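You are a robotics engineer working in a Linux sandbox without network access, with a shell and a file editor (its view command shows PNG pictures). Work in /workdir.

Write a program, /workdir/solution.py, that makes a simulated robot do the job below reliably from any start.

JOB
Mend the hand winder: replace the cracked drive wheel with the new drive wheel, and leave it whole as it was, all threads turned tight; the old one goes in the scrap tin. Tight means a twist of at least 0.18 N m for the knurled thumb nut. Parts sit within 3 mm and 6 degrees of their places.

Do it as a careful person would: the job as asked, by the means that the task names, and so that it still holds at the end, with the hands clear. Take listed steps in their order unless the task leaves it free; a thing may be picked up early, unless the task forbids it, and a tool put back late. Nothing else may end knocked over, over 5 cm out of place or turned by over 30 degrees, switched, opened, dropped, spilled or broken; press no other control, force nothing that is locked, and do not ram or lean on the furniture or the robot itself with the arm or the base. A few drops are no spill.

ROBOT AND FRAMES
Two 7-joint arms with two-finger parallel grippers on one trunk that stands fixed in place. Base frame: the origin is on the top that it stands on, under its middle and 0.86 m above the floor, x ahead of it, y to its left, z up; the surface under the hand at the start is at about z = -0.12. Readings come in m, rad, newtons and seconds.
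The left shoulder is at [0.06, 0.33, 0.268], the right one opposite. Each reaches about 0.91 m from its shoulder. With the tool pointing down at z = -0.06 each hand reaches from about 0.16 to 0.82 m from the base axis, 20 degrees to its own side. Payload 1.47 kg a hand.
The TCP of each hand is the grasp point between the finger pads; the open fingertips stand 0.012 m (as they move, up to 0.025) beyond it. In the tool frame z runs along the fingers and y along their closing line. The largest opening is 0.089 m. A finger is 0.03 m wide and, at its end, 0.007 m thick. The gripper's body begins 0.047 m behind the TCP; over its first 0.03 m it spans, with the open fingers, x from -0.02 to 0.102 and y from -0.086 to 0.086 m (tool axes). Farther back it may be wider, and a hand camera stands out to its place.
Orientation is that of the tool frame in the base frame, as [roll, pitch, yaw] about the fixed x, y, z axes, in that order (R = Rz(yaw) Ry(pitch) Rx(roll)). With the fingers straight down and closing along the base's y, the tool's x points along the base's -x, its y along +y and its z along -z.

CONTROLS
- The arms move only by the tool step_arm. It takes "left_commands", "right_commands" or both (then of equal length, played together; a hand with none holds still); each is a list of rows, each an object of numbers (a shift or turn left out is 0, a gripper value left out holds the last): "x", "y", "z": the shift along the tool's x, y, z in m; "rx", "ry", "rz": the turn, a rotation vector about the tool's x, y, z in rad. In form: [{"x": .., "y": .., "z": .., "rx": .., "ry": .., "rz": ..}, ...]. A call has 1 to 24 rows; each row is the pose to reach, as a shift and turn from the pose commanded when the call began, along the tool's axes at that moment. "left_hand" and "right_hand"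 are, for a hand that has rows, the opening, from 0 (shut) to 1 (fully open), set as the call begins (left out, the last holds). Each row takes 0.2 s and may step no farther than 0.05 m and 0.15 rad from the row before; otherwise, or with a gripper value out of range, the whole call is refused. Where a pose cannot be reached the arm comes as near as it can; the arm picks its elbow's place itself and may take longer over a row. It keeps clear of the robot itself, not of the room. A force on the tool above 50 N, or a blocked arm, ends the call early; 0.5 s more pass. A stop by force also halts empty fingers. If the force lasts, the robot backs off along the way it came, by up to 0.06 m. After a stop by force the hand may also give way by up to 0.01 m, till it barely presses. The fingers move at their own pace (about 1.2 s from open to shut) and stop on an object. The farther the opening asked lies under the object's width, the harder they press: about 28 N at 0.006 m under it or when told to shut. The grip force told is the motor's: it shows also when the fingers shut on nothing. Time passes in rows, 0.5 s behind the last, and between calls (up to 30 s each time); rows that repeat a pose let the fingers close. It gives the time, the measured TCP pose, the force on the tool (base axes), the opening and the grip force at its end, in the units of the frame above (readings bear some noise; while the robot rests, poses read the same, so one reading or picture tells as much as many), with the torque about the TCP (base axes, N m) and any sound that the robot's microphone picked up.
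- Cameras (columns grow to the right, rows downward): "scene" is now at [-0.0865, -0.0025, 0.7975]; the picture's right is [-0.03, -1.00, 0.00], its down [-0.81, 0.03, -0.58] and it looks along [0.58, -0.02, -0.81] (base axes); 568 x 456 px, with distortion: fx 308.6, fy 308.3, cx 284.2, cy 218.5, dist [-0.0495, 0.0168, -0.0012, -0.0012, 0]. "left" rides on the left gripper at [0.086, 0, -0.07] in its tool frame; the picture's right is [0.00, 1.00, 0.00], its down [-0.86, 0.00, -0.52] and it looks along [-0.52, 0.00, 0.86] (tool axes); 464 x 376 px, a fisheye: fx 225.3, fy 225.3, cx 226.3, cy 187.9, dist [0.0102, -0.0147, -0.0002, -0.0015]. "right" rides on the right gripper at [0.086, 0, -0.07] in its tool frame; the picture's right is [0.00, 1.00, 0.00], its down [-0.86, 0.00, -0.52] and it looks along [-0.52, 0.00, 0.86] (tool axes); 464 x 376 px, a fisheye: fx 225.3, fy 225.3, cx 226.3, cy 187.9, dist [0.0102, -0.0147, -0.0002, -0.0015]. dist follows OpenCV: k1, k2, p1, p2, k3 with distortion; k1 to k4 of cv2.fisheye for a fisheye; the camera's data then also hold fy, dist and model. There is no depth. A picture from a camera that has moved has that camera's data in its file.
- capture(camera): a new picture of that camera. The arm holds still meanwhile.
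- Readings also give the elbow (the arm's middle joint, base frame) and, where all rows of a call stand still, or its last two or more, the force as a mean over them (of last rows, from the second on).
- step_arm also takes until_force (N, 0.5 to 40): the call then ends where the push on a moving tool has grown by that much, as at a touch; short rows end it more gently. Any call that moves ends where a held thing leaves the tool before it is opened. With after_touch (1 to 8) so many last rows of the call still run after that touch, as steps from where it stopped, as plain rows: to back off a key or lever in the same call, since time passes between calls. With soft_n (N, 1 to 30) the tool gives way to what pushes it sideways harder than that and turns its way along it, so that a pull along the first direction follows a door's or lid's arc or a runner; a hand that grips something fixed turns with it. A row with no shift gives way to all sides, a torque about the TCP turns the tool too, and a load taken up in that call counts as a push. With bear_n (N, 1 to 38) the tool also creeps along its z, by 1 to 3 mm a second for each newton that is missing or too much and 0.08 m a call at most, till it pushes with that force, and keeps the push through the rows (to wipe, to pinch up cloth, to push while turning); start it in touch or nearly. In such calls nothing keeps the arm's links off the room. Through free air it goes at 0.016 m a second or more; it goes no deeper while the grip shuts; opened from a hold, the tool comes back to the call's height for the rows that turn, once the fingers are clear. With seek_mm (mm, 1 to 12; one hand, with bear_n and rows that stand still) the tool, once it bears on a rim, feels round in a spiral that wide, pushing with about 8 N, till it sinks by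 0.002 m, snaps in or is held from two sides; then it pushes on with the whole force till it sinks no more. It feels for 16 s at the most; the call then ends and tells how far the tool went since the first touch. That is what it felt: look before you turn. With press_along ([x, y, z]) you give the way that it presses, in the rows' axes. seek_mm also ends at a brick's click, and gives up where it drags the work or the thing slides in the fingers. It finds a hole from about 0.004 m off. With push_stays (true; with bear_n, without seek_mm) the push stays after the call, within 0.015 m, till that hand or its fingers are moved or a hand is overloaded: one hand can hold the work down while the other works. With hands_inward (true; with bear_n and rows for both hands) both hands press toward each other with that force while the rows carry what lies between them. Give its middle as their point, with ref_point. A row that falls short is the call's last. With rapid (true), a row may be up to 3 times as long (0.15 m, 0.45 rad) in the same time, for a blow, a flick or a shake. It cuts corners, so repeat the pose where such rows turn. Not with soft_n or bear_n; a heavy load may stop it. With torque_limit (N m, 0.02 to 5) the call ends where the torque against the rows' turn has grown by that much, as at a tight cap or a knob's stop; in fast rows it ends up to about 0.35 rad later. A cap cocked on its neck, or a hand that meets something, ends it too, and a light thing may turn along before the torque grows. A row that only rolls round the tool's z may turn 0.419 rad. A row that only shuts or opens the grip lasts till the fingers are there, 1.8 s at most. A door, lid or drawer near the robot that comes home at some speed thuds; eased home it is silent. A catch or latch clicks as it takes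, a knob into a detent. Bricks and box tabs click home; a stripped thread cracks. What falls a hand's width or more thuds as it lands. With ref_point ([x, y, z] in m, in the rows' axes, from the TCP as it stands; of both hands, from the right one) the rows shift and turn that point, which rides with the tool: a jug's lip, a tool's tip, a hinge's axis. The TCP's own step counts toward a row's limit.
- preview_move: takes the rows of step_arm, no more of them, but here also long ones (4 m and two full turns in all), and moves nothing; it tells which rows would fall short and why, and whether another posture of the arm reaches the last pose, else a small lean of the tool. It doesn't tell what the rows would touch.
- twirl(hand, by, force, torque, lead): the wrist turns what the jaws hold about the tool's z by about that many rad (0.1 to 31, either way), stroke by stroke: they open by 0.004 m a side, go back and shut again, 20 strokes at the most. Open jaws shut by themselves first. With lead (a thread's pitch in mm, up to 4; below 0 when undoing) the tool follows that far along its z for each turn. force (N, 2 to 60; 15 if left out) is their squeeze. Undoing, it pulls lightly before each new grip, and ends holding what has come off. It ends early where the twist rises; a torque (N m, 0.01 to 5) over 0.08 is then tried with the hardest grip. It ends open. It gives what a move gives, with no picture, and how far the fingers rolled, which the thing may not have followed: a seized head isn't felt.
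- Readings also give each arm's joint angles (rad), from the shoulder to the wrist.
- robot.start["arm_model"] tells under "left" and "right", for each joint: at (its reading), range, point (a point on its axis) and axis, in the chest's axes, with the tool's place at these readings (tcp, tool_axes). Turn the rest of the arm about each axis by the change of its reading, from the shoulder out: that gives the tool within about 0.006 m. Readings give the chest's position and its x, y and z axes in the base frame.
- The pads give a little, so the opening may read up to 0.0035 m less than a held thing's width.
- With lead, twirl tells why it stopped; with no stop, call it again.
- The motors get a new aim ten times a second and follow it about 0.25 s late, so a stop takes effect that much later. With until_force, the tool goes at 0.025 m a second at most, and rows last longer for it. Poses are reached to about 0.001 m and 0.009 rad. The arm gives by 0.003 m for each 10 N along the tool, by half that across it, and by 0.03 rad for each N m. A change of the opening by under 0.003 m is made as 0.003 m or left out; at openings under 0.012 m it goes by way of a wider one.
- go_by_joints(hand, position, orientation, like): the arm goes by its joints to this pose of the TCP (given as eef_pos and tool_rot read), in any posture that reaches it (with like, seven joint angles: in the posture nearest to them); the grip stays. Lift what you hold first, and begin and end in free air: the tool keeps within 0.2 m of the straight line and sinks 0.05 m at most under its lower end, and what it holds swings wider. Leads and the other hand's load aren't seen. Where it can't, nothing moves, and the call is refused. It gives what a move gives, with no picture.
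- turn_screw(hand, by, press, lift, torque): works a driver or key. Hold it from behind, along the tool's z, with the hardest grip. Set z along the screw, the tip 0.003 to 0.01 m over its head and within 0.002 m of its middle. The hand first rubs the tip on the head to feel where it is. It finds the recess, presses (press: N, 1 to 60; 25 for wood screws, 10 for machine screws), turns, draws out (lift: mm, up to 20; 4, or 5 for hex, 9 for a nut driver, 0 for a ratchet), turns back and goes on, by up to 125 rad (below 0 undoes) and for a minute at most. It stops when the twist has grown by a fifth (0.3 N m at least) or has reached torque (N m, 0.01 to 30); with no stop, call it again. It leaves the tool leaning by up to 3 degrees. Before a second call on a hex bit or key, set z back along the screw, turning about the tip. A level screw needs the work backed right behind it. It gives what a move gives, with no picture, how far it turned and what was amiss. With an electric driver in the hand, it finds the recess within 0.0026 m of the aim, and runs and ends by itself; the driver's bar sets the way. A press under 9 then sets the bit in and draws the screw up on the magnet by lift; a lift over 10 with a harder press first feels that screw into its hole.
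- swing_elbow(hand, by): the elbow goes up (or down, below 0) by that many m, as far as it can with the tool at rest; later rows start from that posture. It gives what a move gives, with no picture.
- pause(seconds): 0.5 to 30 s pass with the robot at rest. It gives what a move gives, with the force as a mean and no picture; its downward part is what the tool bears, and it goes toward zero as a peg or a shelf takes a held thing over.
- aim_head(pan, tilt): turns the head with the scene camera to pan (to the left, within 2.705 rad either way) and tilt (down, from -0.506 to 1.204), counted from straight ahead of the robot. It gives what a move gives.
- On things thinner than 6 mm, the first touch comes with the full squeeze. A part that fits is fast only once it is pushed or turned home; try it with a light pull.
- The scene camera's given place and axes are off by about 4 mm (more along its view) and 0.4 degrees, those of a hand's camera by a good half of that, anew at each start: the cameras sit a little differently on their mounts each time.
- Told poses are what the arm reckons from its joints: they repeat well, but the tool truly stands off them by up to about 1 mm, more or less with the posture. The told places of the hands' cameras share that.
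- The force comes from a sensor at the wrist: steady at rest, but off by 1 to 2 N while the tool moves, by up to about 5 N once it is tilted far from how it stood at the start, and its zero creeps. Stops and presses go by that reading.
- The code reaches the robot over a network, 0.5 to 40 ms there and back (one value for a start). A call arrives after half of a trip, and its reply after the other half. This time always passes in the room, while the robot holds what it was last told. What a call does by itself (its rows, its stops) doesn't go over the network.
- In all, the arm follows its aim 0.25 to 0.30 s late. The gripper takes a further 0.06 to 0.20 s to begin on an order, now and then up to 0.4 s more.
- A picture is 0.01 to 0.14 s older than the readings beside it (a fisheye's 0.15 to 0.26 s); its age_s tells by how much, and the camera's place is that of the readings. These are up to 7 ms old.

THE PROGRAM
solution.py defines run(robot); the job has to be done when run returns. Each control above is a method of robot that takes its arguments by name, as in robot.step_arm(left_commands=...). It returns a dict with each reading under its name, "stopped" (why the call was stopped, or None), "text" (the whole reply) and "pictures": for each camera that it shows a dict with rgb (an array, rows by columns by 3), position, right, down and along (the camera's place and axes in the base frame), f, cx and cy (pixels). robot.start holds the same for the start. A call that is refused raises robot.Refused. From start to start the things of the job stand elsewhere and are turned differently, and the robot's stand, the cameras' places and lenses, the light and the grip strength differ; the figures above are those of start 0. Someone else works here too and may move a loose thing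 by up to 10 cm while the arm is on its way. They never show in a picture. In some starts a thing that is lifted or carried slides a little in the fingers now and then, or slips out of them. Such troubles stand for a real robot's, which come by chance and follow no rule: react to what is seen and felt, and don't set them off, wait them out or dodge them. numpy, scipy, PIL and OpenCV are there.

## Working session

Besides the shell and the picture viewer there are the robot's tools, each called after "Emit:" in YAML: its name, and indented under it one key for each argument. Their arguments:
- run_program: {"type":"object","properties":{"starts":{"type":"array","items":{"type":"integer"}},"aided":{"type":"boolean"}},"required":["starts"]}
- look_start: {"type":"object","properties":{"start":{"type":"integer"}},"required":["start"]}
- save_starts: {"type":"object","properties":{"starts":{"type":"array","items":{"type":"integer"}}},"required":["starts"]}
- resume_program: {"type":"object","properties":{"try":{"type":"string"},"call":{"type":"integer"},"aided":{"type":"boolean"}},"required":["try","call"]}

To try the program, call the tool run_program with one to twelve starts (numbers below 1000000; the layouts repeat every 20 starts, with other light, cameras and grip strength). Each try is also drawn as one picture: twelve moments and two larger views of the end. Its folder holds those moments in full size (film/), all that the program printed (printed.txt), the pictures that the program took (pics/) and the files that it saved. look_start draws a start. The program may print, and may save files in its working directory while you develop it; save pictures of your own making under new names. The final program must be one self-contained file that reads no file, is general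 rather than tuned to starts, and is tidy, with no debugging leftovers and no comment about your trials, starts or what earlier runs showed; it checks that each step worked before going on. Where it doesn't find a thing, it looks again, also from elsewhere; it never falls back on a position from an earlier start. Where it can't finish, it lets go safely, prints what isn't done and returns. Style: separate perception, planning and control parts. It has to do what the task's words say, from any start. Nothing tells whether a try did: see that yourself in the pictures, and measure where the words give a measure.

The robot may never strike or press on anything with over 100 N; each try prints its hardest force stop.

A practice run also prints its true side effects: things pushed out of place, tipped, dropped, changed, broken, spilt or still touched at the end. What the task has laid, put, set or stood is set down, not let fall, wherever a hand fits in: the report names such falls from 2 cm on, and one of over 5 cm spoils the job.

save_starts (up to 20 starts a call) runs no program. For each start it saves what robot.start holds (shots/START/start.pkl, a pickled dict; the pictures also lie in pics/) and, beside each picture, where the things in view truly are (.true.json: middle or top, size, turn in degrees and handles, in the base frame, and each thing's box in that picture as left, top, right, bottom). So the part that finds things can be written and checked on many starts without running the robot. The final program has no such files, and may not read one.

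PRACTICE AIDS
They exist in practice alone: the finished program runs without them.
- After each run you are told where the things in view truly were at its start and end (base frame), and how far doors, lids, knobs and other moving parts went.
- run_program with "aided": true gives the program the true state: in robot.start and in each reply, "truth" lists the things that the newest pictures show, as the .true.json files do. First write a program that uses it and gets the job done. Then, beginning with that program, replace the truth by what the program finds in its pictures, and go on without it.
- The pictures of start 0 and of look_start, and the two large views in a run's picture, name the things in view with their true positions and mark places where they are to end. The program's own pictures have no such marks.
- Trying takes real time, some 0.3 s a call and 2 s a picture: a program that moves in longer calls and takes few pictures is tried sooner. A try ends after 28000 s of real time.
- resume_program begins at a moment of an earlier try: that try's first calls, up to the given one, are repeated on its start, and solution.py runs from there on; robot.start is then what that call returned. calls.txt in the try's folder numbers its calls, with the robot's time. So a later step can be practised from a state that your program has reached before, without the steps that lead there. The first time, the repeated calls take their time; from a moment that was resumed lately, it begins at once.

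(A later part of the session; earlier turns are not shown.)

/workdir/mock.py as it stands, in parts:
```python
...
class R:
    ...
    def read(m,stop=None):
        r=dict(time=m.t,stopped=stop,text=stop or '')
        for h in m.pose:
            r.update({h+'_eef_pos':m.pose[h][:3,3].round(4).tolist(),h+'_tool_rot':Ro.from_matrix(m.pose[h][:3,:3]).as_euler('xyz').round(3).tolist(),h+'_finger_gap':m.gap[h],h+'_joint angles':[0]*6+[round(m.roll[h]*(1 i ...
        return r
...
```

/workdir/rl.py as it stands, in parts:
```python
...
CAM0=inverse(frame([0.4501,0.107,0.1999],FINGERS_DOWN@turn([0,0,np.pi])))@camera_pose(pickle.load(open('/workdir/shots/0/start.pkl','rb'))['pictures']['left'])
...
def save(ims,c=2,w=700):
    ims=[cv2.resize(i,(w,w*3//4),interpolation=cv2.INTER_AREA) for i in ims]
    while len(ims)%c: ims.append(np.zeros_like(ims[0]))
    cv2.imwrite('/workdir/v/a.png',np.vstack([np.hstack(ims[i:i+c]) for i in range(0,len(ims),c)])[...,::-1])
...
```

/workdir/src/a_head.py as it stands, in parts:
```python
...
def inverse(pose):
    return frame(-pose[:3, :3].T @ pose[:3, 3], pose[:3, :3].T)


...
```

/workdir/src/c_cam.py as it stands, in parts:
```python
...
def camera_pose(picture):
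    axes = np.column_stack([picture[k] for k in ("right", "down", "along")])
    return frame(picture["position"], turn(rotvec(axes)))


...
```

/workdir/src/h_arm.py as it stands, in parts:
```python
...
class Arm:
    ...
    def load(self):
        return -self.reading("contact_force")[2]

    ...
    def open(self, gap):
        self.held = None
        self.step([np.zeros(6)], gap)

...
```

Emit:
run_program:
  starts: [141,142,143,144,145,146,147,148,149,150,151,152]

```text
start 141: the program ran to its end; ended at 867 s after 505 calls; force stops 0; side effects: none; picture: runs/042_start141/film.png
truly, at the start (base frame, m): large flywheel middle [0.568, -0.129, -0.07], turned 90.0 degrees; drive wheel middle [0.645, 0.18, -0.086], turned 126.0 degrees; bridge plate middle [0.568, -0.1, -0.068], turned 90.0 degrees; winding core middle [0.568, -0.072, -0.031], turned 90.0 degrees; knurled thumb nut middle [0.568, -0.19, -0.056], turned 90.0 degrees; knurled thumb nut middle [0.568, -0.01, -0.056], turned 90.0 degrees; hand crank middle [0.568, -0.129, -0.043], turned 90.0 degrees; scrap tin top [0.493, 0.15, -0.108], turned 90.0 degrees; scrap tin middle [0.493, 0.15, -0.098], turned 90.0 degrees; hand winder leaflet middle [0.308, -0.1, 0.013], turned 90.0 degrees; winder base middle [0.568, -0.1, -0.083], turned 90.0 degrees; mending board middle [0.578, -0.1, -0.116], turned 90.0 degrees; blue napkin middle [0.486, -0.525, -0.1], its own corners [[0.562, -0.591, -0.116], [0.571, -0.444, -0.114], [0.407, -0.441, -0.116], [0.404, -0.609, -0.098]], 41% lying open
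truly, at the end (base frame, m): large flywheel middle [0.567, -0.13, -0.07], turned 90.0 degrees; drive wheel middle [0.567, -0.072, -0.068], turned 126.0 degrees; bridge plate middle [0.568, -0.101, -0.068], turned 90.0 degrees; winding core middle [0.568, -0.072, -0.031], turned 90.0 degrees; knurled thumb nut middle [0.567, -0.191, -0.056], turned -34.0 degrees; knurled thumb nut middle [0.568, -0.011, -0.056], turned 81.0 degrees; hand crank middle [0.567, -0.13, -0.043], turned 91.0 degrees; cracked drive wheel middle [0.492, 0.151, -0.082], turned -45.0 degrees; scrap tin top [0.493, 0.15, -0.108], turned 90.0 degrees; blue napkin middle [0.486, -0.525, -0.1], its own corners [[0.562, -0.591, -0.116], [0.571, -0.444, -0.114], [0.407, -0.441, -0.116], [0.404, -0.609, -0.098]], 41% lying open; napkin tray middle [0.573, -0.525, -0.1], turned 90.0 degrees
The winder is mended.

start 142: the program ran to its end; ended at 1566 s after 780 calls; force stops 0; side effects: cr basket was pushed out of place; picture: runs/042_start142/film.png
truly, at the start (base frame, m): large flywheel middle [0.382, 0.129, 0.05], turned -90.0 degrees; drive wheel middle [0.33, -0.121, 0.034], turned -56.0 degrees; bridge plate middle [0.382, 0.1, 0.052], turned -90.0 degrees; winding core middle [0.382, 0.072, 0.089], turned -90.0 degrees; knurled thumb nut middle [0.382, 0.19, 0.064], turned -90.0 degrees; knurled thumb nut middle [0.382, 0.01, 0.064], turned -90.0 degrees; hand crank middle [0.382, 0.129, 0.077], turned -90.0 degrees; scrap tin top [0.457, -0.15, 0.012], turned -90.0 degrees; scrap tin middle [0.457, -0.15, 0.022], turned -90.0 degrees; winder base middle [0.382, 0.1, 0.037], turned -90.0 degrees; mending board middle [0.372, 0.1, 0.004], turned -90.0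 degrees; hand winder leaflet middle [0.642, 0.1, 0.133], turned -90.0 degrees; blue napkin middle [0.464, 0.525, 0.02], its own corners [[0.387, 0.591, 0.004], [0.379, 0.444, 0.006], [0.542, 0.441, 0.004], [0.545, 0.609, 0.022]], 41% lying open; red napkin middle [0.287, 0.522, 0.022], its own corners [[0.207, 0.609, 0.004], [0.227, 0.441, 0.021], [0.373, 0.445, 0.006], [0.367, 0.602, 0.004]], 40% lying open; napkin tray middle [0.377, 0.525, 0.02], turned -90.0 degrees
truly, at the end (base frame, m): large flywheel middle [0.382, 0.129, 0.05], turned -90.0 degrees; drive wheel middle [0.382, 0.072, 0.052], turned -57.0 degrees; bridge plate middle [0.398, 0.384, 0.012], turned 0.0 degrees; winding core middle [0.272, -0.042, 0.039], turned 0.0 degrees; knurled thumb nut middle [0.372, -0.062, 0.016], turned 115.0 degrees; knurled thumb nut middle [0.473, -0.041, 0.016], turned 96.0 degrees; hand crank middle [0.251, 0.098, 0.027], turned 0.0 degrees; cracked drive wheel middle [0.458, -0.15, 0.038], turned 0.0 degrees; scrap tin top [0.457, -0.15, 0.012], turned -90.0 degrees; blue napkin middle [0.417, 0.453, 0.031], its own corners [[0.347, 0.513, 0.007], [0.344, 0.363, 0.036], [0.503, 0.375, 0.026], [0.49, 0.539, 0.01]], 38% lying open; napkin tray middle [0.33, 0.446, 0.031], turned -85.0 degrees; red napkin middle [0.241, 0.437, 0.033], its own corners [[0.152, 0.513, 0.007], [0.189, 0.35, 0.043], [0.333, 0.374, 0.028], [0.322, 0.518, 0.006]], 40% lying open
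Could not put on the bridge plate at this attempt: the fingers did not close on the bridge plate
Could not put on the bridge plate at this attempt: the bridge plate slipped out of the fingers
Could not put on the bridge plate at this attempt: the fingers did not close on the bridge plate
Could not put on the bridge plate at this attempt: the fingers did not close on the bridge plate
Could not put on the bridge plate at this attempt: the fingers did not close on the bridge plate
Could not put on the bridge plate at this attempt: the fingers did not close on the bridge plate
Could not put on the bridge plate at this attempt: the fingers did not close on the bridge plate
Could not put on the bridge plate at this attempt: the fingers met something on their way to the bridge plate
Not done: put on the bridge plate; put on the thumb nut by the crank; put on the thumb nut by the core; put on the hand crank; put on the winding core

start 143: the program ran to its end; ended at 867 s after 508 calls; force stops 0; side effects: none; picture: runs/042_start143/film.png
truly, at the start (base frame, m): large flywheel middle [0.568, -0.129, -0.07], turned 90.0 degrees; drive wheel middle [0.707, 0.007, -0.086], turned -58.0 degrees; bridge plate middle [0.568, -0.1, -0.068], turned 90.0 degrees; winding core middle [0.568, -0.072, -0.031], turned 90.0 degrees; knurled thumb nut middle [0.568, -0.19, -0.056], turned 90.0 degrees; knurled thumb nut middle [0.568, -0.01, -0.056], turned 90.0 degrees; hand crank middle [0.568, -0.129, -0.043], turned 90.0 degrees; scrap tin top [0.543, 0.125, -0.108], turned 10.0 degrees; winder base middle [0.568, -0.1, -0.083], turned 90.0 degrees; blue napkin middle [0.486, -0.525, -0.1], its own corners [[0.562, -0.591, -0.116], [0.571, -0.444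, -0.114], [0.407, -0.441, -0.116], [0.404, -0.609, -0.098]], 41% lying open; scrap tin middle [0.543, 0.125, -0.098], turned 10.0 degrees; mending board middle [0.578, -0.1, -0.116], turned 90.0 degrees; hand winder leaflet middle [0.302, -0.069, 0.013], turned 91.0 degrees; napkin tray middle [0.573, -0.525, -0.1], turned 90.0 degrees; red napkin middle [0.663, -0.522, -0.098], its own corners [[0.742, -0.609, -0.116], [0.723, -0.441, -0.099], [0.577, -0.445, -0.114], [0.582, -0.602, -0.116]], 40% lying open
truly, at the end (base frame, m): large flywheel middle [0.568, -0.129, -0.07], turned 90.0 degrees; drive wheel middle [0.568, -0.072, -0.068], turned -148.0 degrees; bridge plate middle [0.567, -0.1, -0.068], turned 90.0 degrees; winding core middle [0.568, -0.071, -0.031], turned 102.0 degrees; knurled thumb nut middle [0.567, -0.19, -0.056], turned -6.0 degrees; knurled thumb nut middle [0.567, -0.01, -0.056], turned 85.0 degrees; hand crank middle [0.568, -0.129, -0.043], turned 84.0 degrees; cracked drive wheel middle [0.544, 0.125, -0.082], turned 101.0 degrees; scrap tin top [0.543, 0.125, -0.108], turned 10.0 degrees; blue napkin middle [0.486, -0.525, -0.1], its own corners [[0.562, -0.591, -0.116], [0.571, -0.444, -0.114], [0.407, -0.441, -0.116], [0.404, -0.609, -0.098]], 41% lying open; napkin tray middle [0.573, -0.525, -0.1], turned 90.0 degrees
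The winder is mended.

start 144: the program ran to its end; ended at 885 s after 512 calls; force stops 0; side effects: none; picture: runs/042_start144/film.png
truly, at the start (base frame, m): large flywheel middle [0.568, -0.129, -0.07], turned 90.0 degrees; drive wheel middle [0.609, 0.101, -0.086], turned -12.0 degrees; bridge plate middle [0.568, -0.1, -0.068], turned 90.0 degrees; winding core middle [0.568, -0.071, -0.031], turned 90.0 degrees; knurled thumb nut middle [0.568, -0.19, -0.056], turned 90.0 degrees; knurled thumb nut middle [0.568, -0.01, -0.056], turned 90.0 degrees; hand crank middle [0.568, -0.129, -0.043], turned 90.0 degrees; cracked drive wheel middle [0.568, -0.071, -0.068], turned 90.0 degrees; scrap tin top [0.493, 0.15, -0.108], turned 90.0 degrees; hand winder leaflet middle [0.308, -0.1, 0.013], turned 90.0 degrees; scrap tin middle [0.493, 0.15, -0.098], turned 90.0 degrees; winder base middle [0.568, -0.1, -0.083], turned 90.0 degrees; mending board middle [0.578, -0.1, -0.116], turned 90.0 degrees; blue napkin middle [0.486, -0.525, -0.1], its own corners [[0.563, -0.591, -0.116], [0.571, -0.444, -0.114], [0.408, -0.441, -0.116], [0.404, -0.609, -0.098]], 41% lying open
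truly, at the end (base frame, m): large flywheel middle [0.568, -0.129, -0.07], turned 90.0 degrees; drive wheel middle [0.569, -0.072, -0.068], turned -13.0 degrees; bridge plate middle [0.569, -0.1, -0.068], turned 90.0 degrees; winding core middle [0.569, -0.071, -0.031], turned 90.0 degrees; knurled thumb nut middle [0.568, -0.19, -0.056], turned -11.0 degrees; knurled thumb nut middle [0.568, -0.01, -0.056], turned 72.0 degrees; hand crank middle [0.568, -0.129, -0.043], turned 90.0 degrees; cracked drive wheel middle [0.493, 0.149, -0.082], turned -45.0 degrees; scrap tin top [0.493, 0.15, -0.108], turned 90.0 degrees; blue napkin middle [0.486, -0.525, -0.1], its own corners [[0.563, -0.591, -0.116], [0.571, -0.444, -0.114], [0.408, -0.441, -0.116], [0.404, -0.609, -0.098]], 41% lying open; napkin tray middle [0.573, -0.525, -0.1], turned 90.0 degrees
The winder is mended.

start 145: the program ran to its end; ended at 1049 s after 626 calls; force stops 0; side effects: none; picture: runs/042_start145/film.png
truly, at the start (base frame, m): large flywheel middle [0.332, 0.129, 0.05], turned -90.0 degrees; drive wheel middle [0.264, -0.049, 0.034], turned -179.0 degrees; bridge plate middle [0.332, 0.1, 0.052], turned -90.0 degrees; winding core middle [0.332, 0.071, 0.089], turned -90.0 degrees; knurled thumb nut middle [0.332, 0.19, 0.064], turned -90.0 degrees; knurled thumb nut middle [0.332, 0.01, 0.064], turned -90.0 degrees; hand crank middle [0.332, 0.129, 0.077], turned -90.0 degrees; scrap tin top [0.407, -0.15, 0.012], turned -90.0 degrees; blue napkin middle [0.414, 0.525, 0.02], its own corners [[0.337, 0.591, 0.004], [0.329, 0.444, 0.006], [0.492, 0.441, 0.004], [0.496, 0.609, 0.022]], 41% lying open; scrap tin middle [0.407, -0.15, 0.022],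 turned -90.0 degrees; napkin tray middle [0.327, 0.525, 0.02], turned -90.0 degrees; winder base middle [0.332, 0.1, 0.037], turned -90.0 degrees; hand winder leaflet middle [0.592, 0.1, 0.133], turned -90.0 degrees; mending board middle [0.322, 0.1, 0.004], turned -90.0 degrees; red napkin middle [0.237, 0.522, 0.022], its own corners [[0.157, 0.609, 0.004], [0.177, 0.441, 0.021], [0.323, 0.445, 0.006], [0.317, 0.602, 0.004]], 40% lying open
truly, at the end (base frame, m): large flywheel middle [0.332, 0.13, 0.05], turned -90.0 degrees; bridge plate middle [0.333, 0.101, 0.052], turned -90.0 degrees; winding core middle [0.332, 0.072, 0.089], turned 91.0 degrees; knurled thumb nut middle [0.332, 0.191, 0.064], turned -175.0 degrees; knurled thumb nut middle [0.332, 0.011, 0.064], turned -104.0 degrees; hand crank middle [0.332, 0.13, 0.077], turned -90.0 degrees; cracked drive wheel middle [0.406, -0.152, 0.038], turned 0.0 degrees; scrap tin top [0.407, -0.15, 0.012], turned -90.0 degrees; blue napkin middle [0.414, 0.525, 0.02], its own corners [[0.337, 0.591, 0.004], [0.329, 0.444, 0.006], [0.492, 0.441, 0.004], [0.496, 0.609, 0.022]], 41% lying open; napkin tray middle [0.327, 0.525, 0.02], turned -90.0 degrees; red napkin middle [0.237, 0.522, 0.022], its own corners [[0.157, 0.609, 0.004], [0.177, 0.441, 0.021], [0.323, 0.445, 0.006], [0.317, 0.602, 0.004]], 40% lying open
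Could not put on the thumb nut by the crank at this attempt: the thumb nut by the crank does not go on
Could not put on the winding core at this attempt: the winding core slipped out of the fingers
The winder is mended.

start 146: the program ran to its end; ended at 859 s after 486 calls; force stops 0; side effects: none; picture: runs/042_start146/film.png
truly, at the start (base frame, m): large flywheel middle [0.332, 0.129, 0.05], turned -90.0 degrees; drive wheel middle [0.214, -0.068, 0.034], turned -103.0 degrees; bridge plate middle [0.332, 0.1, 0.052], turned -90.0 degrees; winding core middle [0.332, 0.071, 0.089], turned -90.0 degrees; knurled thumb nut middle [0.332, 0.19, 0.064], turned -90.0 degrees; knurled thumb nut middle [0.332, 0.01, 0.064], turned -90.0 degrees; hand crank middle [0.332, 0.129, 0.077], turned -90.0 degrees; scrap tin top [0.407, -0.15, 0.012], turned -90.0 degrees; blue napkin middle [0.414, 0.525, 0.02], its own corners [[0.337, 0.591, 0.004], [0.329, 0.444, 0.006], [0.492, 0.441, 0.004], [0.496, 0.609, 0.022]], 41% lying open; napkin tray middle [0.327, 0.525, 0.02], turned -90.0 degrees; scrap tin middle [0.407, -0.15, 0.022], turned -90.0 degrees; hand winder leaflet middle [0.595, 0.074, 0.133], turned -89.0 degrees; winder base middle [0.332, 0.1, 0.037], turned -90.0 degrees; red napkin middle [0.237, 0.522, 0.022], its own corners [[0.157, 0.609, 0.004], [0.177, 0.441, 0.021], [0.323, 0.445, 0.006], [0.317, 0.602, 0.004]], 40% lying open; mending board middle [0.322, 0.1, 0.004], turned -90.0 degrees
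truly, at the end (base frame, m): large flywheel middle [0.332, 0.129, 0.05], turned -90.0 degrees; bridge plate middle [0.333, 0.099, 0.052], turned -90.0 degrees; winding core middle [0.332, 0.07, 0.089], turned -90.0 degrees; knurled thumb nut middle [0.332, 0.19, 0.064], turned 138.0 degrees; knurled thumb nut middle [0.331, 0.01, 0.064], turned -114.0 degrees; hand crank middle [0.332, 0.129, 0.077], turned -90.0 degrees; cracked drive wheel middle [0.406, -0.15, 0.038], turned 0.0 degrees; scrap tin top [0.407, -0.15, 0.012], turned -90.0 degrees; blue napkin middle [0.414, 0.525, 0.02], its own corners [[0.337, 0.591, 0.004], [0.329, 0.444, 0.006], [0.492, 0.441, 0.004], [0.496, 0.609, 0.022]], 41% lying open; napkin tray middle [0.327, 0.525, 0.02], turned -90.0 degrees; red napkin middle [0.237, 0.522, 0.022], its own corners [[0.157, 0.609, 0.004], [0.177, 0.441, 0.021], [0.323, 0.445, 0.006], [0.317, 0.602, 0.004]], 40% lying open
The winder is mended.

start 147: the program ran to its end; ended at 889 s after 494 calls; force stops 0; side effects: none; picture: runs/042_start147/film.png
truly, at the start (base frame, m): large flywheel middle [0.332, 0.129, 0.05], turned -90.0 degrees; drive wheel middle [0.237, -0.058, 0.034], turned -144.0 degrees; bridge plate middle [0.332, 0.1, 0.052], turned -90.0 degrees; winding core middle [0.332, 0.071, 0.089], turned -90.0 degrees; knurled thumb nut middle [0.332, 0.19, 0.064], turned -90.0 degrees; knurled thumb nut middle [0.332, 0.01, 0.064], turned -90.0 degrees; hand crank middle [0.332, 0.129, 0.077], turned -90.0 degrees; scrap tin top [0.407, -0.15, 0.012], turned -90.0 degrees; scrap tin middle [0.407, -0.15, 0.022], turned -90.0 degrees; hand winder leaflet middle [0.598, 0.055, 0.133], turned -89.0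 degrees; winder base middle [0.332, 0.1, 0.037], turned -90.0 degrees; mending board middle [0.322, 0.1, 0.004], turned -90.0 degrees; blue napkin middle [0.414, 0.525, 0.02], its own corners [[0.337, 0.591, 0.004], [0.329, 0.444, 0.006], [0.492, 0.441, 0.004], [0.496, 0.609, 0.022]], 41% lying open; napkin tray middle [0.327, 0.525, 0.02], turned -90.0 degrees; red napkin middle [0.237, 0.522, 0.022], its own corners [[0.157, 0.609, 0.004], [0.177, 0.441, 0.021], [0.323, 0.445, 0.006], [0.317, 0.602, 0.004]], 40% lying open
truly, at the end (base frame, m): large flywheel middle [0.332, 0.129, 0.05], turned -90.0 degrees; bridge plate middle [0.332, 0.101, 0.052], turned -90.0 degrees; winding core middle [0.331, 0.071, 0.089], turned -90.0 degrees; knurled thumb nut middle [0.331, 0.19, 0.064], turned 120.0 degrees; knurled thumb nut middle [0.332, 0.01, 0.064], turned -107.0 degrees; hand crank middle [0.332, 0.129, 0.077], turned -90.0 degrees; cracked drive wheel middle [0.406, -0.15, 0.038], turned 1.0 degrees; scrap tin top [0.407, -0.15, 0.012], turned -90.0 degrees; blue napkin middle [0.414, 0.525, 0.02], its own corners [[0.337, 0.591, 0.004], [0.329, 0.444, 0.006], [0.492, 0.441, 0.004], [0.496, 0.609, 0.022]], 41% lying open; napkin tray middle [0.327, 0.525, 0.02], turned -90.0 degrees; red napkin middle [0.237, 0.522, 0.022], its own corners [[0.157, 0.609, 0.004], [0.177, 0.441, 0.021], [0.323, 0.445, 0.006], [0.317, 0.602, 0.004]], 40% lying open
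The winder is mended.

start 148: the program ran to its end; ended at 884 s after 508 calls; force stops 0; side effects: none; picture: runs/042_start148/film.png
truly, at the start (base frame, m): large flywheel middle [0.568, -0.129, -0.07], turned 90.0 degrees; drive wheel middle [0.634, 0.046, -0.086], turned 175.0 degrees; bridge plate middle [0.568, -0.1, -0.068], turned 90.0 degrees; winding core middle [0.568, -0.072, -0.031], turned 90.0 degrees; knurled thumb nut middle [0.568, -0.19, -0.056], turned 90.0 degrees; knurled thumb nut middle [0.568, -0.01, -0.056], turned 90.0 degrees; hand crank middle [0.568, -0.129, -0.043], turned 90.0 degrees; cracked drive wheel middle [0.568, -0.072, -0.068], turned 90.0 degrees; scrap tin top [0.493, 0.15, -0.108], turned 90.0 degrees; hand winder leaflet middle [0.3, -0.085, 0.013], turned 90.0 degrees; scrap tin middle [0.493, 0.15, -0.098], turned 90.0 degrees; winder base middle [0.568, -0.1, -0.083], turned 90.0 degrees; mending board middle [0.578, -0.1, -0.116], turned 90.0 degrees; blue napkin middle [0.486, -0.525, -0.1], its own corners [[0.562, -0.591, -0.116], [0.571, -0.444, -0.114], [0.407, -0.441, -0.116], [0.404, -0.609, -0.098]], 41% lying open
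truly, at the end (base frame, m): large flywheel middle [0.568, -0.13, -0.07], turned 90.0 degrees; drive wheel middle [0.568, -0.072, -0.068], turned 175.0 degrees; bridge plate middle [0.568, -0.101, -0.068], turned 89.0 degrees; winding core middle [0.568, -0.072, -0.031], turned 89.0 degrees; knurled thumb nut middle [0.568, -0.191, -0.056], turned 54.0 degrees; knurled thumb nut middle [0.568, -0.011, -0.056], turned 90.0 degrees; hand crank middle [0.568, -0.13, -0.043], turned 90.0 degrees; cracked drive wheel middle [0.492, 0.149, -0.082], turned -45.0 degrees; scrap tin top [0.493, 0.15, -0.108], turned 90.0 degrees; blue napkin middle [0.486, -0.525, -0.1], its own corners [[0.562, -0.591, -0.116], [0.571, -0.444, -0.114], [0.407, -0.441, -0.116], [0.404, -0.609, -0.098]], 41% lying open; napkin tray middle [0.573, -0.525, -0.1], turned 90.0 degrees
The winder is mended.

start 149: the program ran to its end; ended at 823 s after 462 calls; force stops 0; side effects: none; picture: runs/042_start149/film.png
truly, at the start (base frame, m): large flywheel middle [0.382, 0.129, 0.05], turned -90.0 degrees; drive wheel middle [0.2, -0.123, 0.031], turned -33.0 degrees; bridge plate middle [0.382, 0.1, 0.052], turned -90.0 degrees; winding core middle [0.382, 0.071, 0.089], turned -90.0 degrees; knurled thumb nut middle [0.382, 0.19, 0.064], turned -90.0 degrees; knurled thumb nut middle [0.382, 0.01, 0.064], turned -90.0 degrees; hand crank middle [0.382, 0.129, 0.077], turned -90.0 degrees; scrap tin top [0.457, -0.15, 0.012], turned -90.0 degrees; scrap tin middle [0.457, -0.15, 0.022], turned -90.0 degrees; winder base middle [0.382, 0.1, 0.037], turned -90.0 degrees; hand winder leaflet middle [0.646, 0.098, 0.133], turned -89.0 degrees; mending board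 middle [0.372, 0.1, 0.004], turned -90.0 degrees; blue napkin middle [0.464, 0.525, 0.02], its own corners [[0.387, 0.591, 0.004], [0.379, 0.444, 0.006], [0.542, 0.441, 0.004], [0.546, 0.609, 0.022]], 41% lying open
truly, at the end (base frame, m): large flywheel middle [0.383, 0.129, 0.05], turned -90.0 degrees; drive wheel middle [0.382, 0.071, 0.052], turned -121.0 degrees; bridge plate middle [0.382, 0.1, 0.052], turned -90.0 degrees; winding core middle [0.383, 0.071, 0.089], turned -82.0 degrees; knurled thumb nut middle [0.382, 0.19, 0.064], turned -154.0 degrees; knurled thumb nut middle [0.383, 0.01, 0.064], turned -114.0 degrees; hand crank middle [0.383, 0.129, 0.077], turned -90.0 degrees; cracked drive wheel middle [0.459, -0.151, 0.038], turned 1.0 degrees; scrap tin top [0.457, -0.15, 0.012], turned -90.0 degrees; red napkin middle [0.287, 0.522, 0.022], its own corners [[0.207, 0.609, 0.004], [0.227, 0.441, 0.021], [0.373, 0.445, 0.006], [0.367, 0.602, 0.004]], 40% lying open; napkin tray middle [0.377, 0.525, 0.02], turned -90.0 degrees; blue napkin middle [0.464, 0.525, 0.02], its own corners [[0.387, 0.591, 0.004], [0.379, 0.444, 0.006], [0.542, 0.441, 0.004], [0.546, 0.609, 0.022]], 41% lying open
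The winder is mended.

start 150: the program ran to its end; ended at 1691 s after 990 calls; force stops 0; side effects: none; picture: runs/042_start150/film.png
truly, at the start (base frame, m): large flywheel middle [0.332, 0.129, 0.05], turned -90.0 degrees; drive wheel middle [0.239, 0.047, 0.034], turned 31.0 degrees; bridge plate middle [0.332, 0.1, 0.052], turned -90.0 degrees; winding core middle [0.332, 0.071, 0.089], turned -90.0 degrees; knurled thumb nut middle [0.332, 0.19, 0.064], turned -90.0 degrees; knurled thumb nut middle [0.332, 0.01, 0.064], turned -90.0 degrees; hand crank middle [0.332, 0.129, 0.077], turned -90.0 degrees; scrap tin top [0.407, -0.15, 0.012], turned -90.0 degrees; scrap tin middle [0.407, -0.15, 0.022], turned -90.0 degrees; winder base middle [0.332, 0.1, 0.037], turned -90.0 degrees; hand winder leaflet middle [0.592, 0.1, 0.133], turned -90.0 degrees; mending board middle [0.322, 0.1, 0.004], turned -90.0 degrees; blue napkin middle [0.414, 0.525, 0.02], its own corners [[0.337, 0.591, 0.004], [0.329, 0.444, 0.006], [0.492, 0.441, 0.004], [0.496, 0.609, 0.022]], 41% lying open; napkin tray middle [0.327, 0.525, 0.02], turned -90.0 degrees; red napkin middle [0.237, 0.522, 0.022], its own corners [[0.157, 0.609, 0.004], [0.177, 0.441, 0.021], [0.323, 0.445, 0.006], [0.317, 0.602, 0.004]], 40% lying open
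truly, at the end (base frame, m): large flywheel middle [0.331, 0.13, 0.05], turned -90.0 degrees; drive wheel middle [0.332, 0.072, 0.052], turned -14.0 degrees; bridge plate middle [0.332, 0.101, 0.052], turned -90.0 degrees; winding core middle [0.262, -0.081, 0.039], turned -90.0 degrees; knurled thumb nut middle [0.331, 0.191, 0.064], turned 177.0 degrees; knurled thumb nut middle [0.1, 0.083, 0.013], turned 180.0 degrees; hand crank middle [0.222, -0.16, 0.027], turned -90.0 degrees; cracked drive wheel middle [0.408, -0.15, 0.038], turned 0.0 degrees; scrap tin top [0.407, -0.15, 0.012], turned -90.0 degrees; blue napkin middle [0.414, 0.525, 0.02], its own corners [[0.337, 0.591, 0.004], [0.329, 0.444, 0.006], [0.492, 0.441, 0.004], [0.496, 0.609, 0.022]], 41% lying open; napkin tray middle [0.327, 0.525, 0.02], turned -90.0 degrees; red napkin middle [0.237, 0.522, 0.022], its own corners [[0.157, 0.609, 0.004], [0.177, 0.441, 0.021], [0.323, 0.445, 0.006], [0.317, 0.602, 0.004]], 40% lying open
Could not take off the bridge plate at this attempt: the bridge plate slipped out of the fingers
Could not put on the bridge plate at this attempt: the bridge plate slipped out of the fingers
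Could not put on the bridge plate at this attempt: the bridge plate slipped out of the fingers
Could not put on the thumb nut by the core at this attempt: the thumb nut by the core slipped out of the fingers
Could not put on the thumb nut by the core at this attempt: the thumb nut by the core is not in sight
Could not put on the thumb nut by the core at this attempt: the thumb nut by the core is not in sight
Could not put on the thumb nut by the core at this attempt: the thumb nut by the core is not in sight
Could not put on the thumb nut by the core at this attempt: the thumb nut by the core is not in sight
Could not put on the thumb nut by the core at this attempt: the thumb nut by the core is not in sight
Could not put on the thumb nut by the core at this attempt: the thumb nut by the core is not in sight
Could not put on the thumb nut by the core at this attempt: the thumb nut by the core is not in sight
Not done: put on the thumb nut by the core; put on the hand crank; put on the winding core

start 151: the program ran to its end; ended at 963 s after 531 calls; force stops 0; side effects: none; picture: runs/042_start151/film.png
truly, at the start (base frame, m): large flywheel middle [0.568, -0.129, -0.07], turned 90.0 degrees; drive wheel middle [0.669, 0.028, -0.086], turned 54.0 degrees; bridge plate middle [0.568, -0.1, -0.068], turned 90.0 degrees; winding core middle [0.568, -0.072, -0.031], turned 90.0 degrees; knurled thumb nut middle [0.568, -0.19, -0.056], turned 90.0 degrees; knurled thumb nut middle [0.568, -0.01, -0.056], turned 90.0 degrees; hand crank middle [0.568, -0.129, -0.043], turned 90.0 degrees; scrap tin top [0.493, 0.15, -0.108], turned 90.0 degrees; scrap tin middle [0.493, 0.15, -0.098], turned 90.0 degrees; hand winder leaflet middle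 [0.304, -0.095, 0.013], turned 90.0 degrees; winder base middle [0.568, -0.1, -0.083], turned 90.0 degrees; mending board middle [0.578, -0.1, -0.116], turned 90.0 degrees; blue napkin middle [0.486, -0.525, -0.1], its own corners [[0.562, -0.591, -0.116], [0.571, -0.444, -0.114], [0.407, -0.441, -0.116], [0.404, -0.609, -0.098]], 41% lying open; napkin tray middle [0.573, -0.525, -0.1], turned 90.0 degrees
truly, at the end (base frame, m): large flywheel middle [0.567, -0.13, -0.07], turned 90.0 degrees; drive wheel middle [0.567, -0.073, -0.068], turned -36.0 degrees; bridge plate middle [0.567, -0.101, -0.068], turned 90.0 degrees; winding core middle [0.567, -0.072, -0.031], turned 90.0 degrees; knurled thumb nut middle [0.567, -0.191, -0.056], turned -27.0 degrees; knurled thumb nut middle [0.567, -0.011, -0.056], turned 66.0 degrees; hand crank middle [0.567, -0.13, -0.043], turned 90.0 degrees; cracked drive wheel middle [0.491, 0.15, -0.082], turned -45.0 degrees; scrap tin top [0.493, 0.15, -0.108], turned 90.0 degrees; blue napkin middle [0.486, -0.525, -0.1], its own corners [[0.562, -0.591, -0.116], [0.571, -0.444, -0.114], [0.407, -0.441, -0.116], [0.404, -0.609, -0.098]], 41% lying open; napkin tray middle [0.573, -0.525, -0.1], turned 90.0 degrees
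Could not put on the hand crank at this attempt: the hand crank is not where it was
The winder is mended.

start 152: the program ran to its end; ended at 863 s after 497 calls; force stops 0; side effects: none; picture: runs/042_start152/film.png
truly, at the start (base frame, m): large flywheel middle [0.568, -0.129, -0.07], turned 90.0 degrees; drive wheel middle [0.597, 0.083, -0.086], turned 168.0 degrees; bridge plate middle [0.568, -0.1, -0.068], turned 90.0 degrees; winding core middle [0.568, -0.072, -0.031], turned 90.0 degrees; knurled thumb nut middle [0.568, -0.19, -0.056], turned 90.0 degrees; knurled thumb nut middle [0.568, -0.01, -0.056], turned 90.0 degrees; hand crank middle [0.568, -0.129, -0.043], turned 90.0 degrees; cracked drive wheel middle [0.568, -0.072, -0.068], turned 90.0 degrees; scrap tin top [0.493, 0.15, -0.108], turned 90.0 degrees; hand winder leaflet middle [0.308, -0.1, 0.013], turned 90.0 degrees; scrap tin middle [0.493, 0.15, -0.098], turned 90.0 degrees; winder base middle [0.568, -0.1, -0.083], turned 90.0 degrees; mending board middle [0.578, -0.1, -0.116], turned 90.0 degrees; blue napkin middle [0.486, -0.525, -0.1], its own corners [[0.562, -0.591, -0.116], [0.571, -0.444, -0.114], [0.407, -0.441, -0.116], [0.404, -0.609, -0.098]], 41% lying open
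truly, at the end (base frame, m): large flywheel middle [0.567, -0.13, -0.07], turned 90.0 degrees; drive wheel middle [0.567, -0.073, -0.068], turned 167.0 degrees; bridge plate middle [0.567, -0.102, -0.068], turned 90.0 degrees; winding core middle [0.567, -0.072, -0.031], turned 90.0 degrees; knurled thumb nut middle [0.567, -0.192, -0.056], turned 45.0 degrees; knurled thumb nut middle [0.567, -0.012, -0.056], turned 73.0 degrees; hand crank middle [0.567, -0.13, -0.043], turned 90.0 degrees; cracked drive wheel middle [0.492, 0.149, -0.082], turned -44.0 degrees; scrap tin top [0.493, 0.149, -0.108], turned 90.0 degrees; blue napkin middle [0.486, -0.525, -0.1], its own corners [[0.562, -0.591, -0.116], [0.571, -0.444, -0.114], [0.407, -0.441, -0.116], [0.404, -0.609, -0.098]], 41% lying open; napkin tray middle [0.573, -0.525, -0.1], turned 90.0 degrees
The winder is mended.
```

View /workdir/runs/042_start142/film.png

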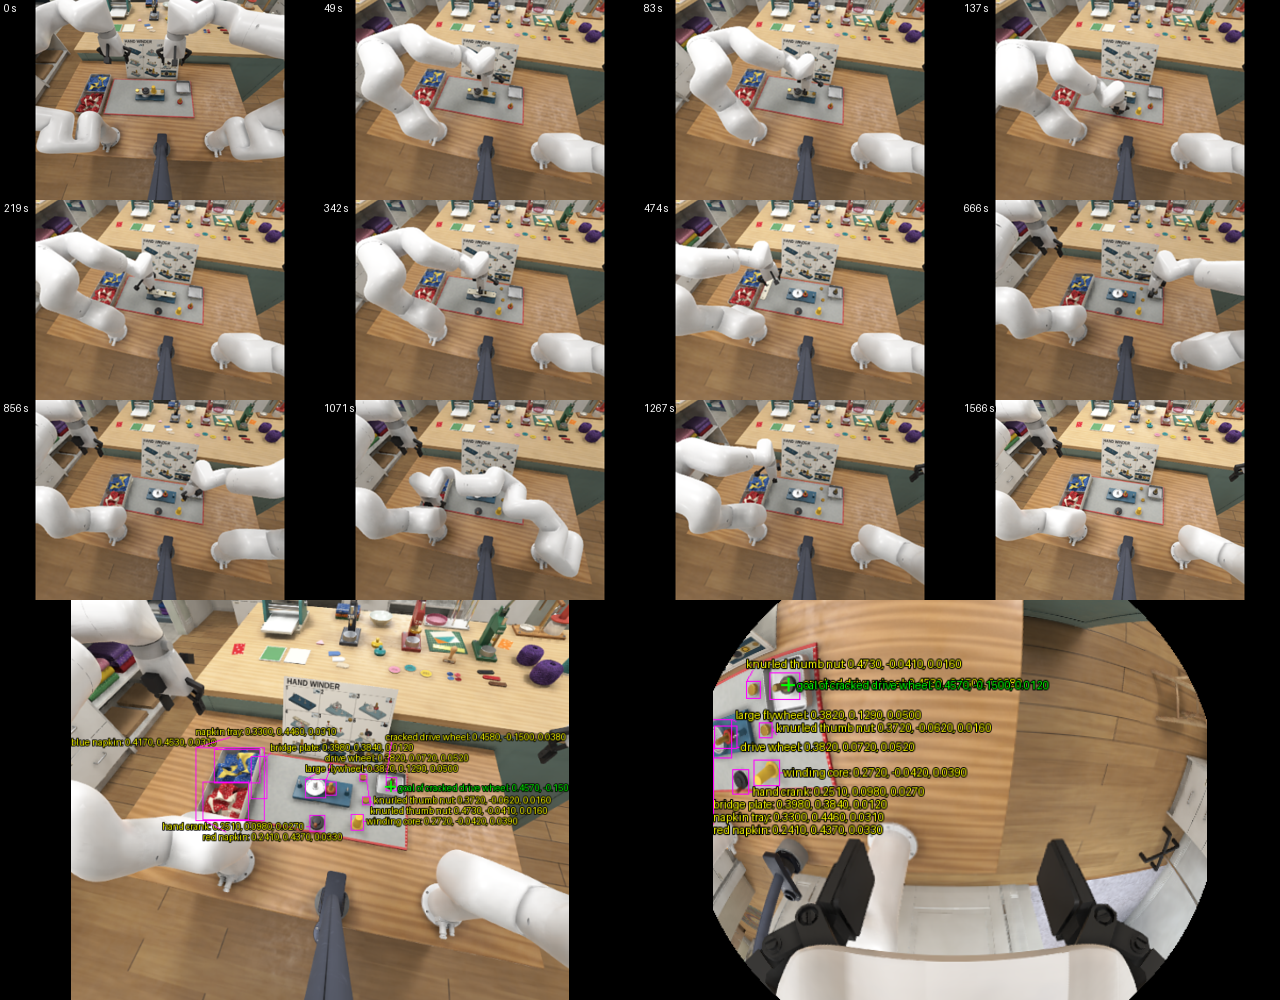

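View /workdir/runs/042_start150/film.png

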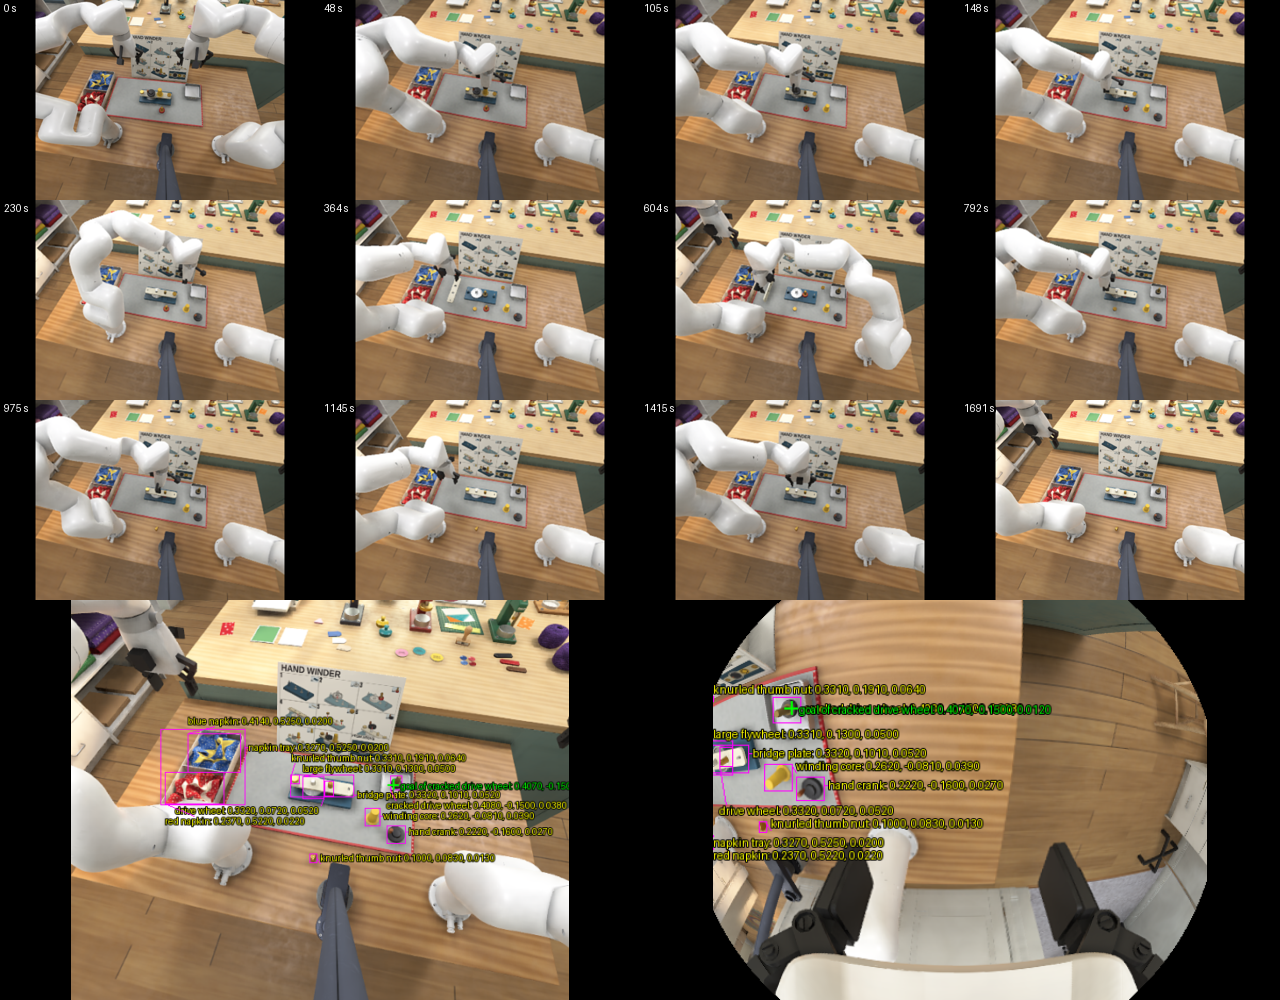

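```bash
cd /workdir; cat > t42.py <<'EOF'
import sys,json
exec(open('rl.py').read())
np.set_printoptions(suppress=True,precision=3,linewidth=200)
run=sys.argv[1]
fs=sorted(glob.glob(f'runs/{run}/pics/*.png'),key=lambda f:int(f.split('/')[-1].split('_')[0]))
def tool(f):
    j=json.load(open(f[:-3]+'json')); return camera_pose(j)@inverse(CAM0)
if len(sys.argv)==2:
    print(' | '.join(f"{f.split('/')[-1][:-4].replace('left','L').replace('right','R')} {np.round(tool(f)[:3,3]*1e3).astype(int).tolist()}".replace(' ','') for f in fs if 'scene' not in f))
else:
    ims=[]
    for n in sys.argv[2:]:
        f=[f for f in fs if int(f.split('/')[-1].split('_')[0])==int(n)][0]
        im=cv2.imread(f)[...,::-1].copy(); cv2.putText(im,n,(5,20),0,0.7,(255,255,0),2); ims.append(im)
    save(ims,3 if len(ims)>4 else 2,480 if len(ims)>4 else 700)
EOF
python t42.py 042_start142
```

```text
000_L[390,251,342] | 000_R[390,-41,339] | 017_L[385,104,260] | 021_L[380,99,187] | 035_L[381,100,158] | 038_L[380,99,158] | 042_L[381,99,158] | 045_L[381,100,158] | 052_L[382,72,157] | 060_L[382,71,106] | 069_L[274,-42,156] | 076_L[273,-43,133] | 082_L[382,129,134] | 090_L[382,130,83] | 098_L[250,98,114] | 105_L[250,98,115] | 111_L[382,192,115] | 150_L[382,191,94] | 159_L[372,-61,118] | 165_L[372,-61,114] | 169_L[381,11,116] | 206_L[383,11,93] | 215_L[473,-40,118] | 221_L[472,-40,115] | 224_L[383,101,115] | 231_L[382,101,72] | 239_L[368,299,115] | 245_L[369,298,115] | 250_L[381,73,115] | 257_L[383,73,77] | 264_L[418,-154,136] | 272_L[459,-149,110] | 277_L[331,-122,111] | 284_L[330,-120,58] | 291_L[382,112,135] | 301_L[382,71,115] | 306_L[369,299,115] | 318_L[370,298,158] | 321_L[370,299,158] | 324_L[370,298,158] | 327_L[370,299,158] | 343_L[370,300,158] | 346_L[370,300,159] | 349_L[370,300,158] | 353_L[370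,300,158] | 358_L[369,299,158] | 361_L[369,299,158] | 364_L[370,299,158] | 368_L[370,300,158] | 374_L[372,100,158] | 377_L[372,100,158] | 380_L[373,99,159] | 383_L[373,100,158] | 395_R[383,101,158] | 398_R[383,101,158] | 401_R[383,101,157] | 404_R[383,101,158] | 409_R[374,-101,157] | 412_R[375,-101,157] | 416_R[375,-101,157] | 419_R[374,-100,158] | 437_R[320,278,158] | 440_R[320,278,159] | 443_R[320,277,159] | 446_R[320,278,159] | 458_L[369,299,158] | 461_L[369,300,157] | 464_L[369,299,158] | 467_L[370,300,157] | 473_L[373,99,158] | 476_L[372,99,158] | 479_L[372,99,158] | 482_L[372,99,158] | 494_R[373,-100,158] | 497_R[373,-101,158] | 500_R[374,-100,158] | 503_R[373,-100,159] | 526_L[375,291,158] | 529_L[374,291,158] | 532_L[375,291,158] | 535_L[375,291,158] | 541_L[368,300,158] | 544_L[368,299,158] | 547_L[368,299,158] | 550_L[369,299,158] | 555_L[372,99,158] | 558_L[372,99,157] | 561_L[371,99,158] | 564_L[372,99,158] | 576_R[373,-100,158] | 579_R[373,-100,158] | 582_R[374,-100,158] | 585_R[373,-100,158] | 603_R[319,277,159] | 606_R[319,277,159] | 609_R[320,278,158] | 612_R[319,277,159] | 624_L[369,300,157] | 627_L[369,299,157] | 630_L[369,299,157] | 633_L[369,299,157] | 638_L[372,101,158] | 641_L[372,100,158] | 644_L[372,100,158] | 647_L[372,100,158] | 659_R[374,-100,158] | 662_R[374,-100,158] | 665_R[374,-100,158] | 668_R[374,-100,158] | 690_L[390,292,159] | 693_L[390,291,158] | 696_L[389,291,158] | 699_L[390,291,158] | 704_L[369,299,159] | 707_L[369,299,159] | 710_L[369,299,158] | 713_L[369,299,159] | 718_L[372,100,158] | 721_L[372,100,159] | 724_L[372,99,158] | 727_L[372,99,158] | 739_R[373,-101,158] | 742_R[373,-101,158] | 745_R[374,-101,158] | 748_R[374,-100,158] | 771_L[346,300,159] | 774_L[346,299,158] | 777_L[346,299,158] | 780_L[346,299,158] | 785_L[368,300,159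] | 788_L[368,300,159] | 791_L[369,300,158] | 794_L[369,300,158] | 799_L[373,99,159] | 802_L[372,99,159] | 805_L[373,99,160] | 808_L[373,99,159] | 820_R[373,-99,158] | 823_R[373,-99,159] | 826_R[374,-99,158] | 829_R[373,-99,158]
```

```bash
cd /workdir; python t42.py 042_start142 245 306 318 321 324 343 349 437 443; sed -n '288,345p' runs/042_start142/calls.txt | tr '\n' ';'
```

```text
288 517.0 s step_arm;289 518.4 s step_arm;290 519.8 s step_arm;291 523.5 s step_arm;292 524.8 s step_arm;293 526.8 s step_arm;294 528.8 s step_arm;295 529.5 s step_arm;296 530.3 s step_arm;297 531.9 s step_arm;298 533.7 s step_arm;299 534.5 s step_arm;300 534.5 s capture;301 535.9 s step_arm;302 536.7 s step_arm;303 536.7 s capture;304 538.3 s step_arm;305 539.1 s step_arm;306 539.1 s capture;307 540.7 s step_arm;308 541.5 s step_arm;309 541.5 s capture;310 543.3 s step_arm;311 560.2 s step_arm;312 562.0 s step_arm;313 562.7 s step_arm;314 562.8 s capture;315 564.1 s step_arm;316 564.9 s step_arm;317 565.0 s capture;318 566.6 s step_arm;319 567.3 s step_arm;320 567.4 s capture;321 569.0 s step_arm;322 569.7 s step_arm;323 569.8 s capture;324 571.6 s step_arm;325 597.3 s step_arm;326 599.2 s step_arm;327 600.0 s step_arm;328 600.0 s capture;329 601.4 s step_arm;330 602.2 s step_arm;331 602.2 s capture;332 603.6 s step_arm;333 604.4 s step_arm;334 604.4 s capture;335 606.0 s step_arm;336 606.8 s step_arm;337 606.8 s capture;338 608.6 s step_arm;339 632.1 s step_arm;340 634.2 s step_arm;341 637.0 s step_arm;342 640.4 s step_arm;343 642.4 s step_arm;344 644.1 s step_arm;345 645.9 s step_arm;
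```

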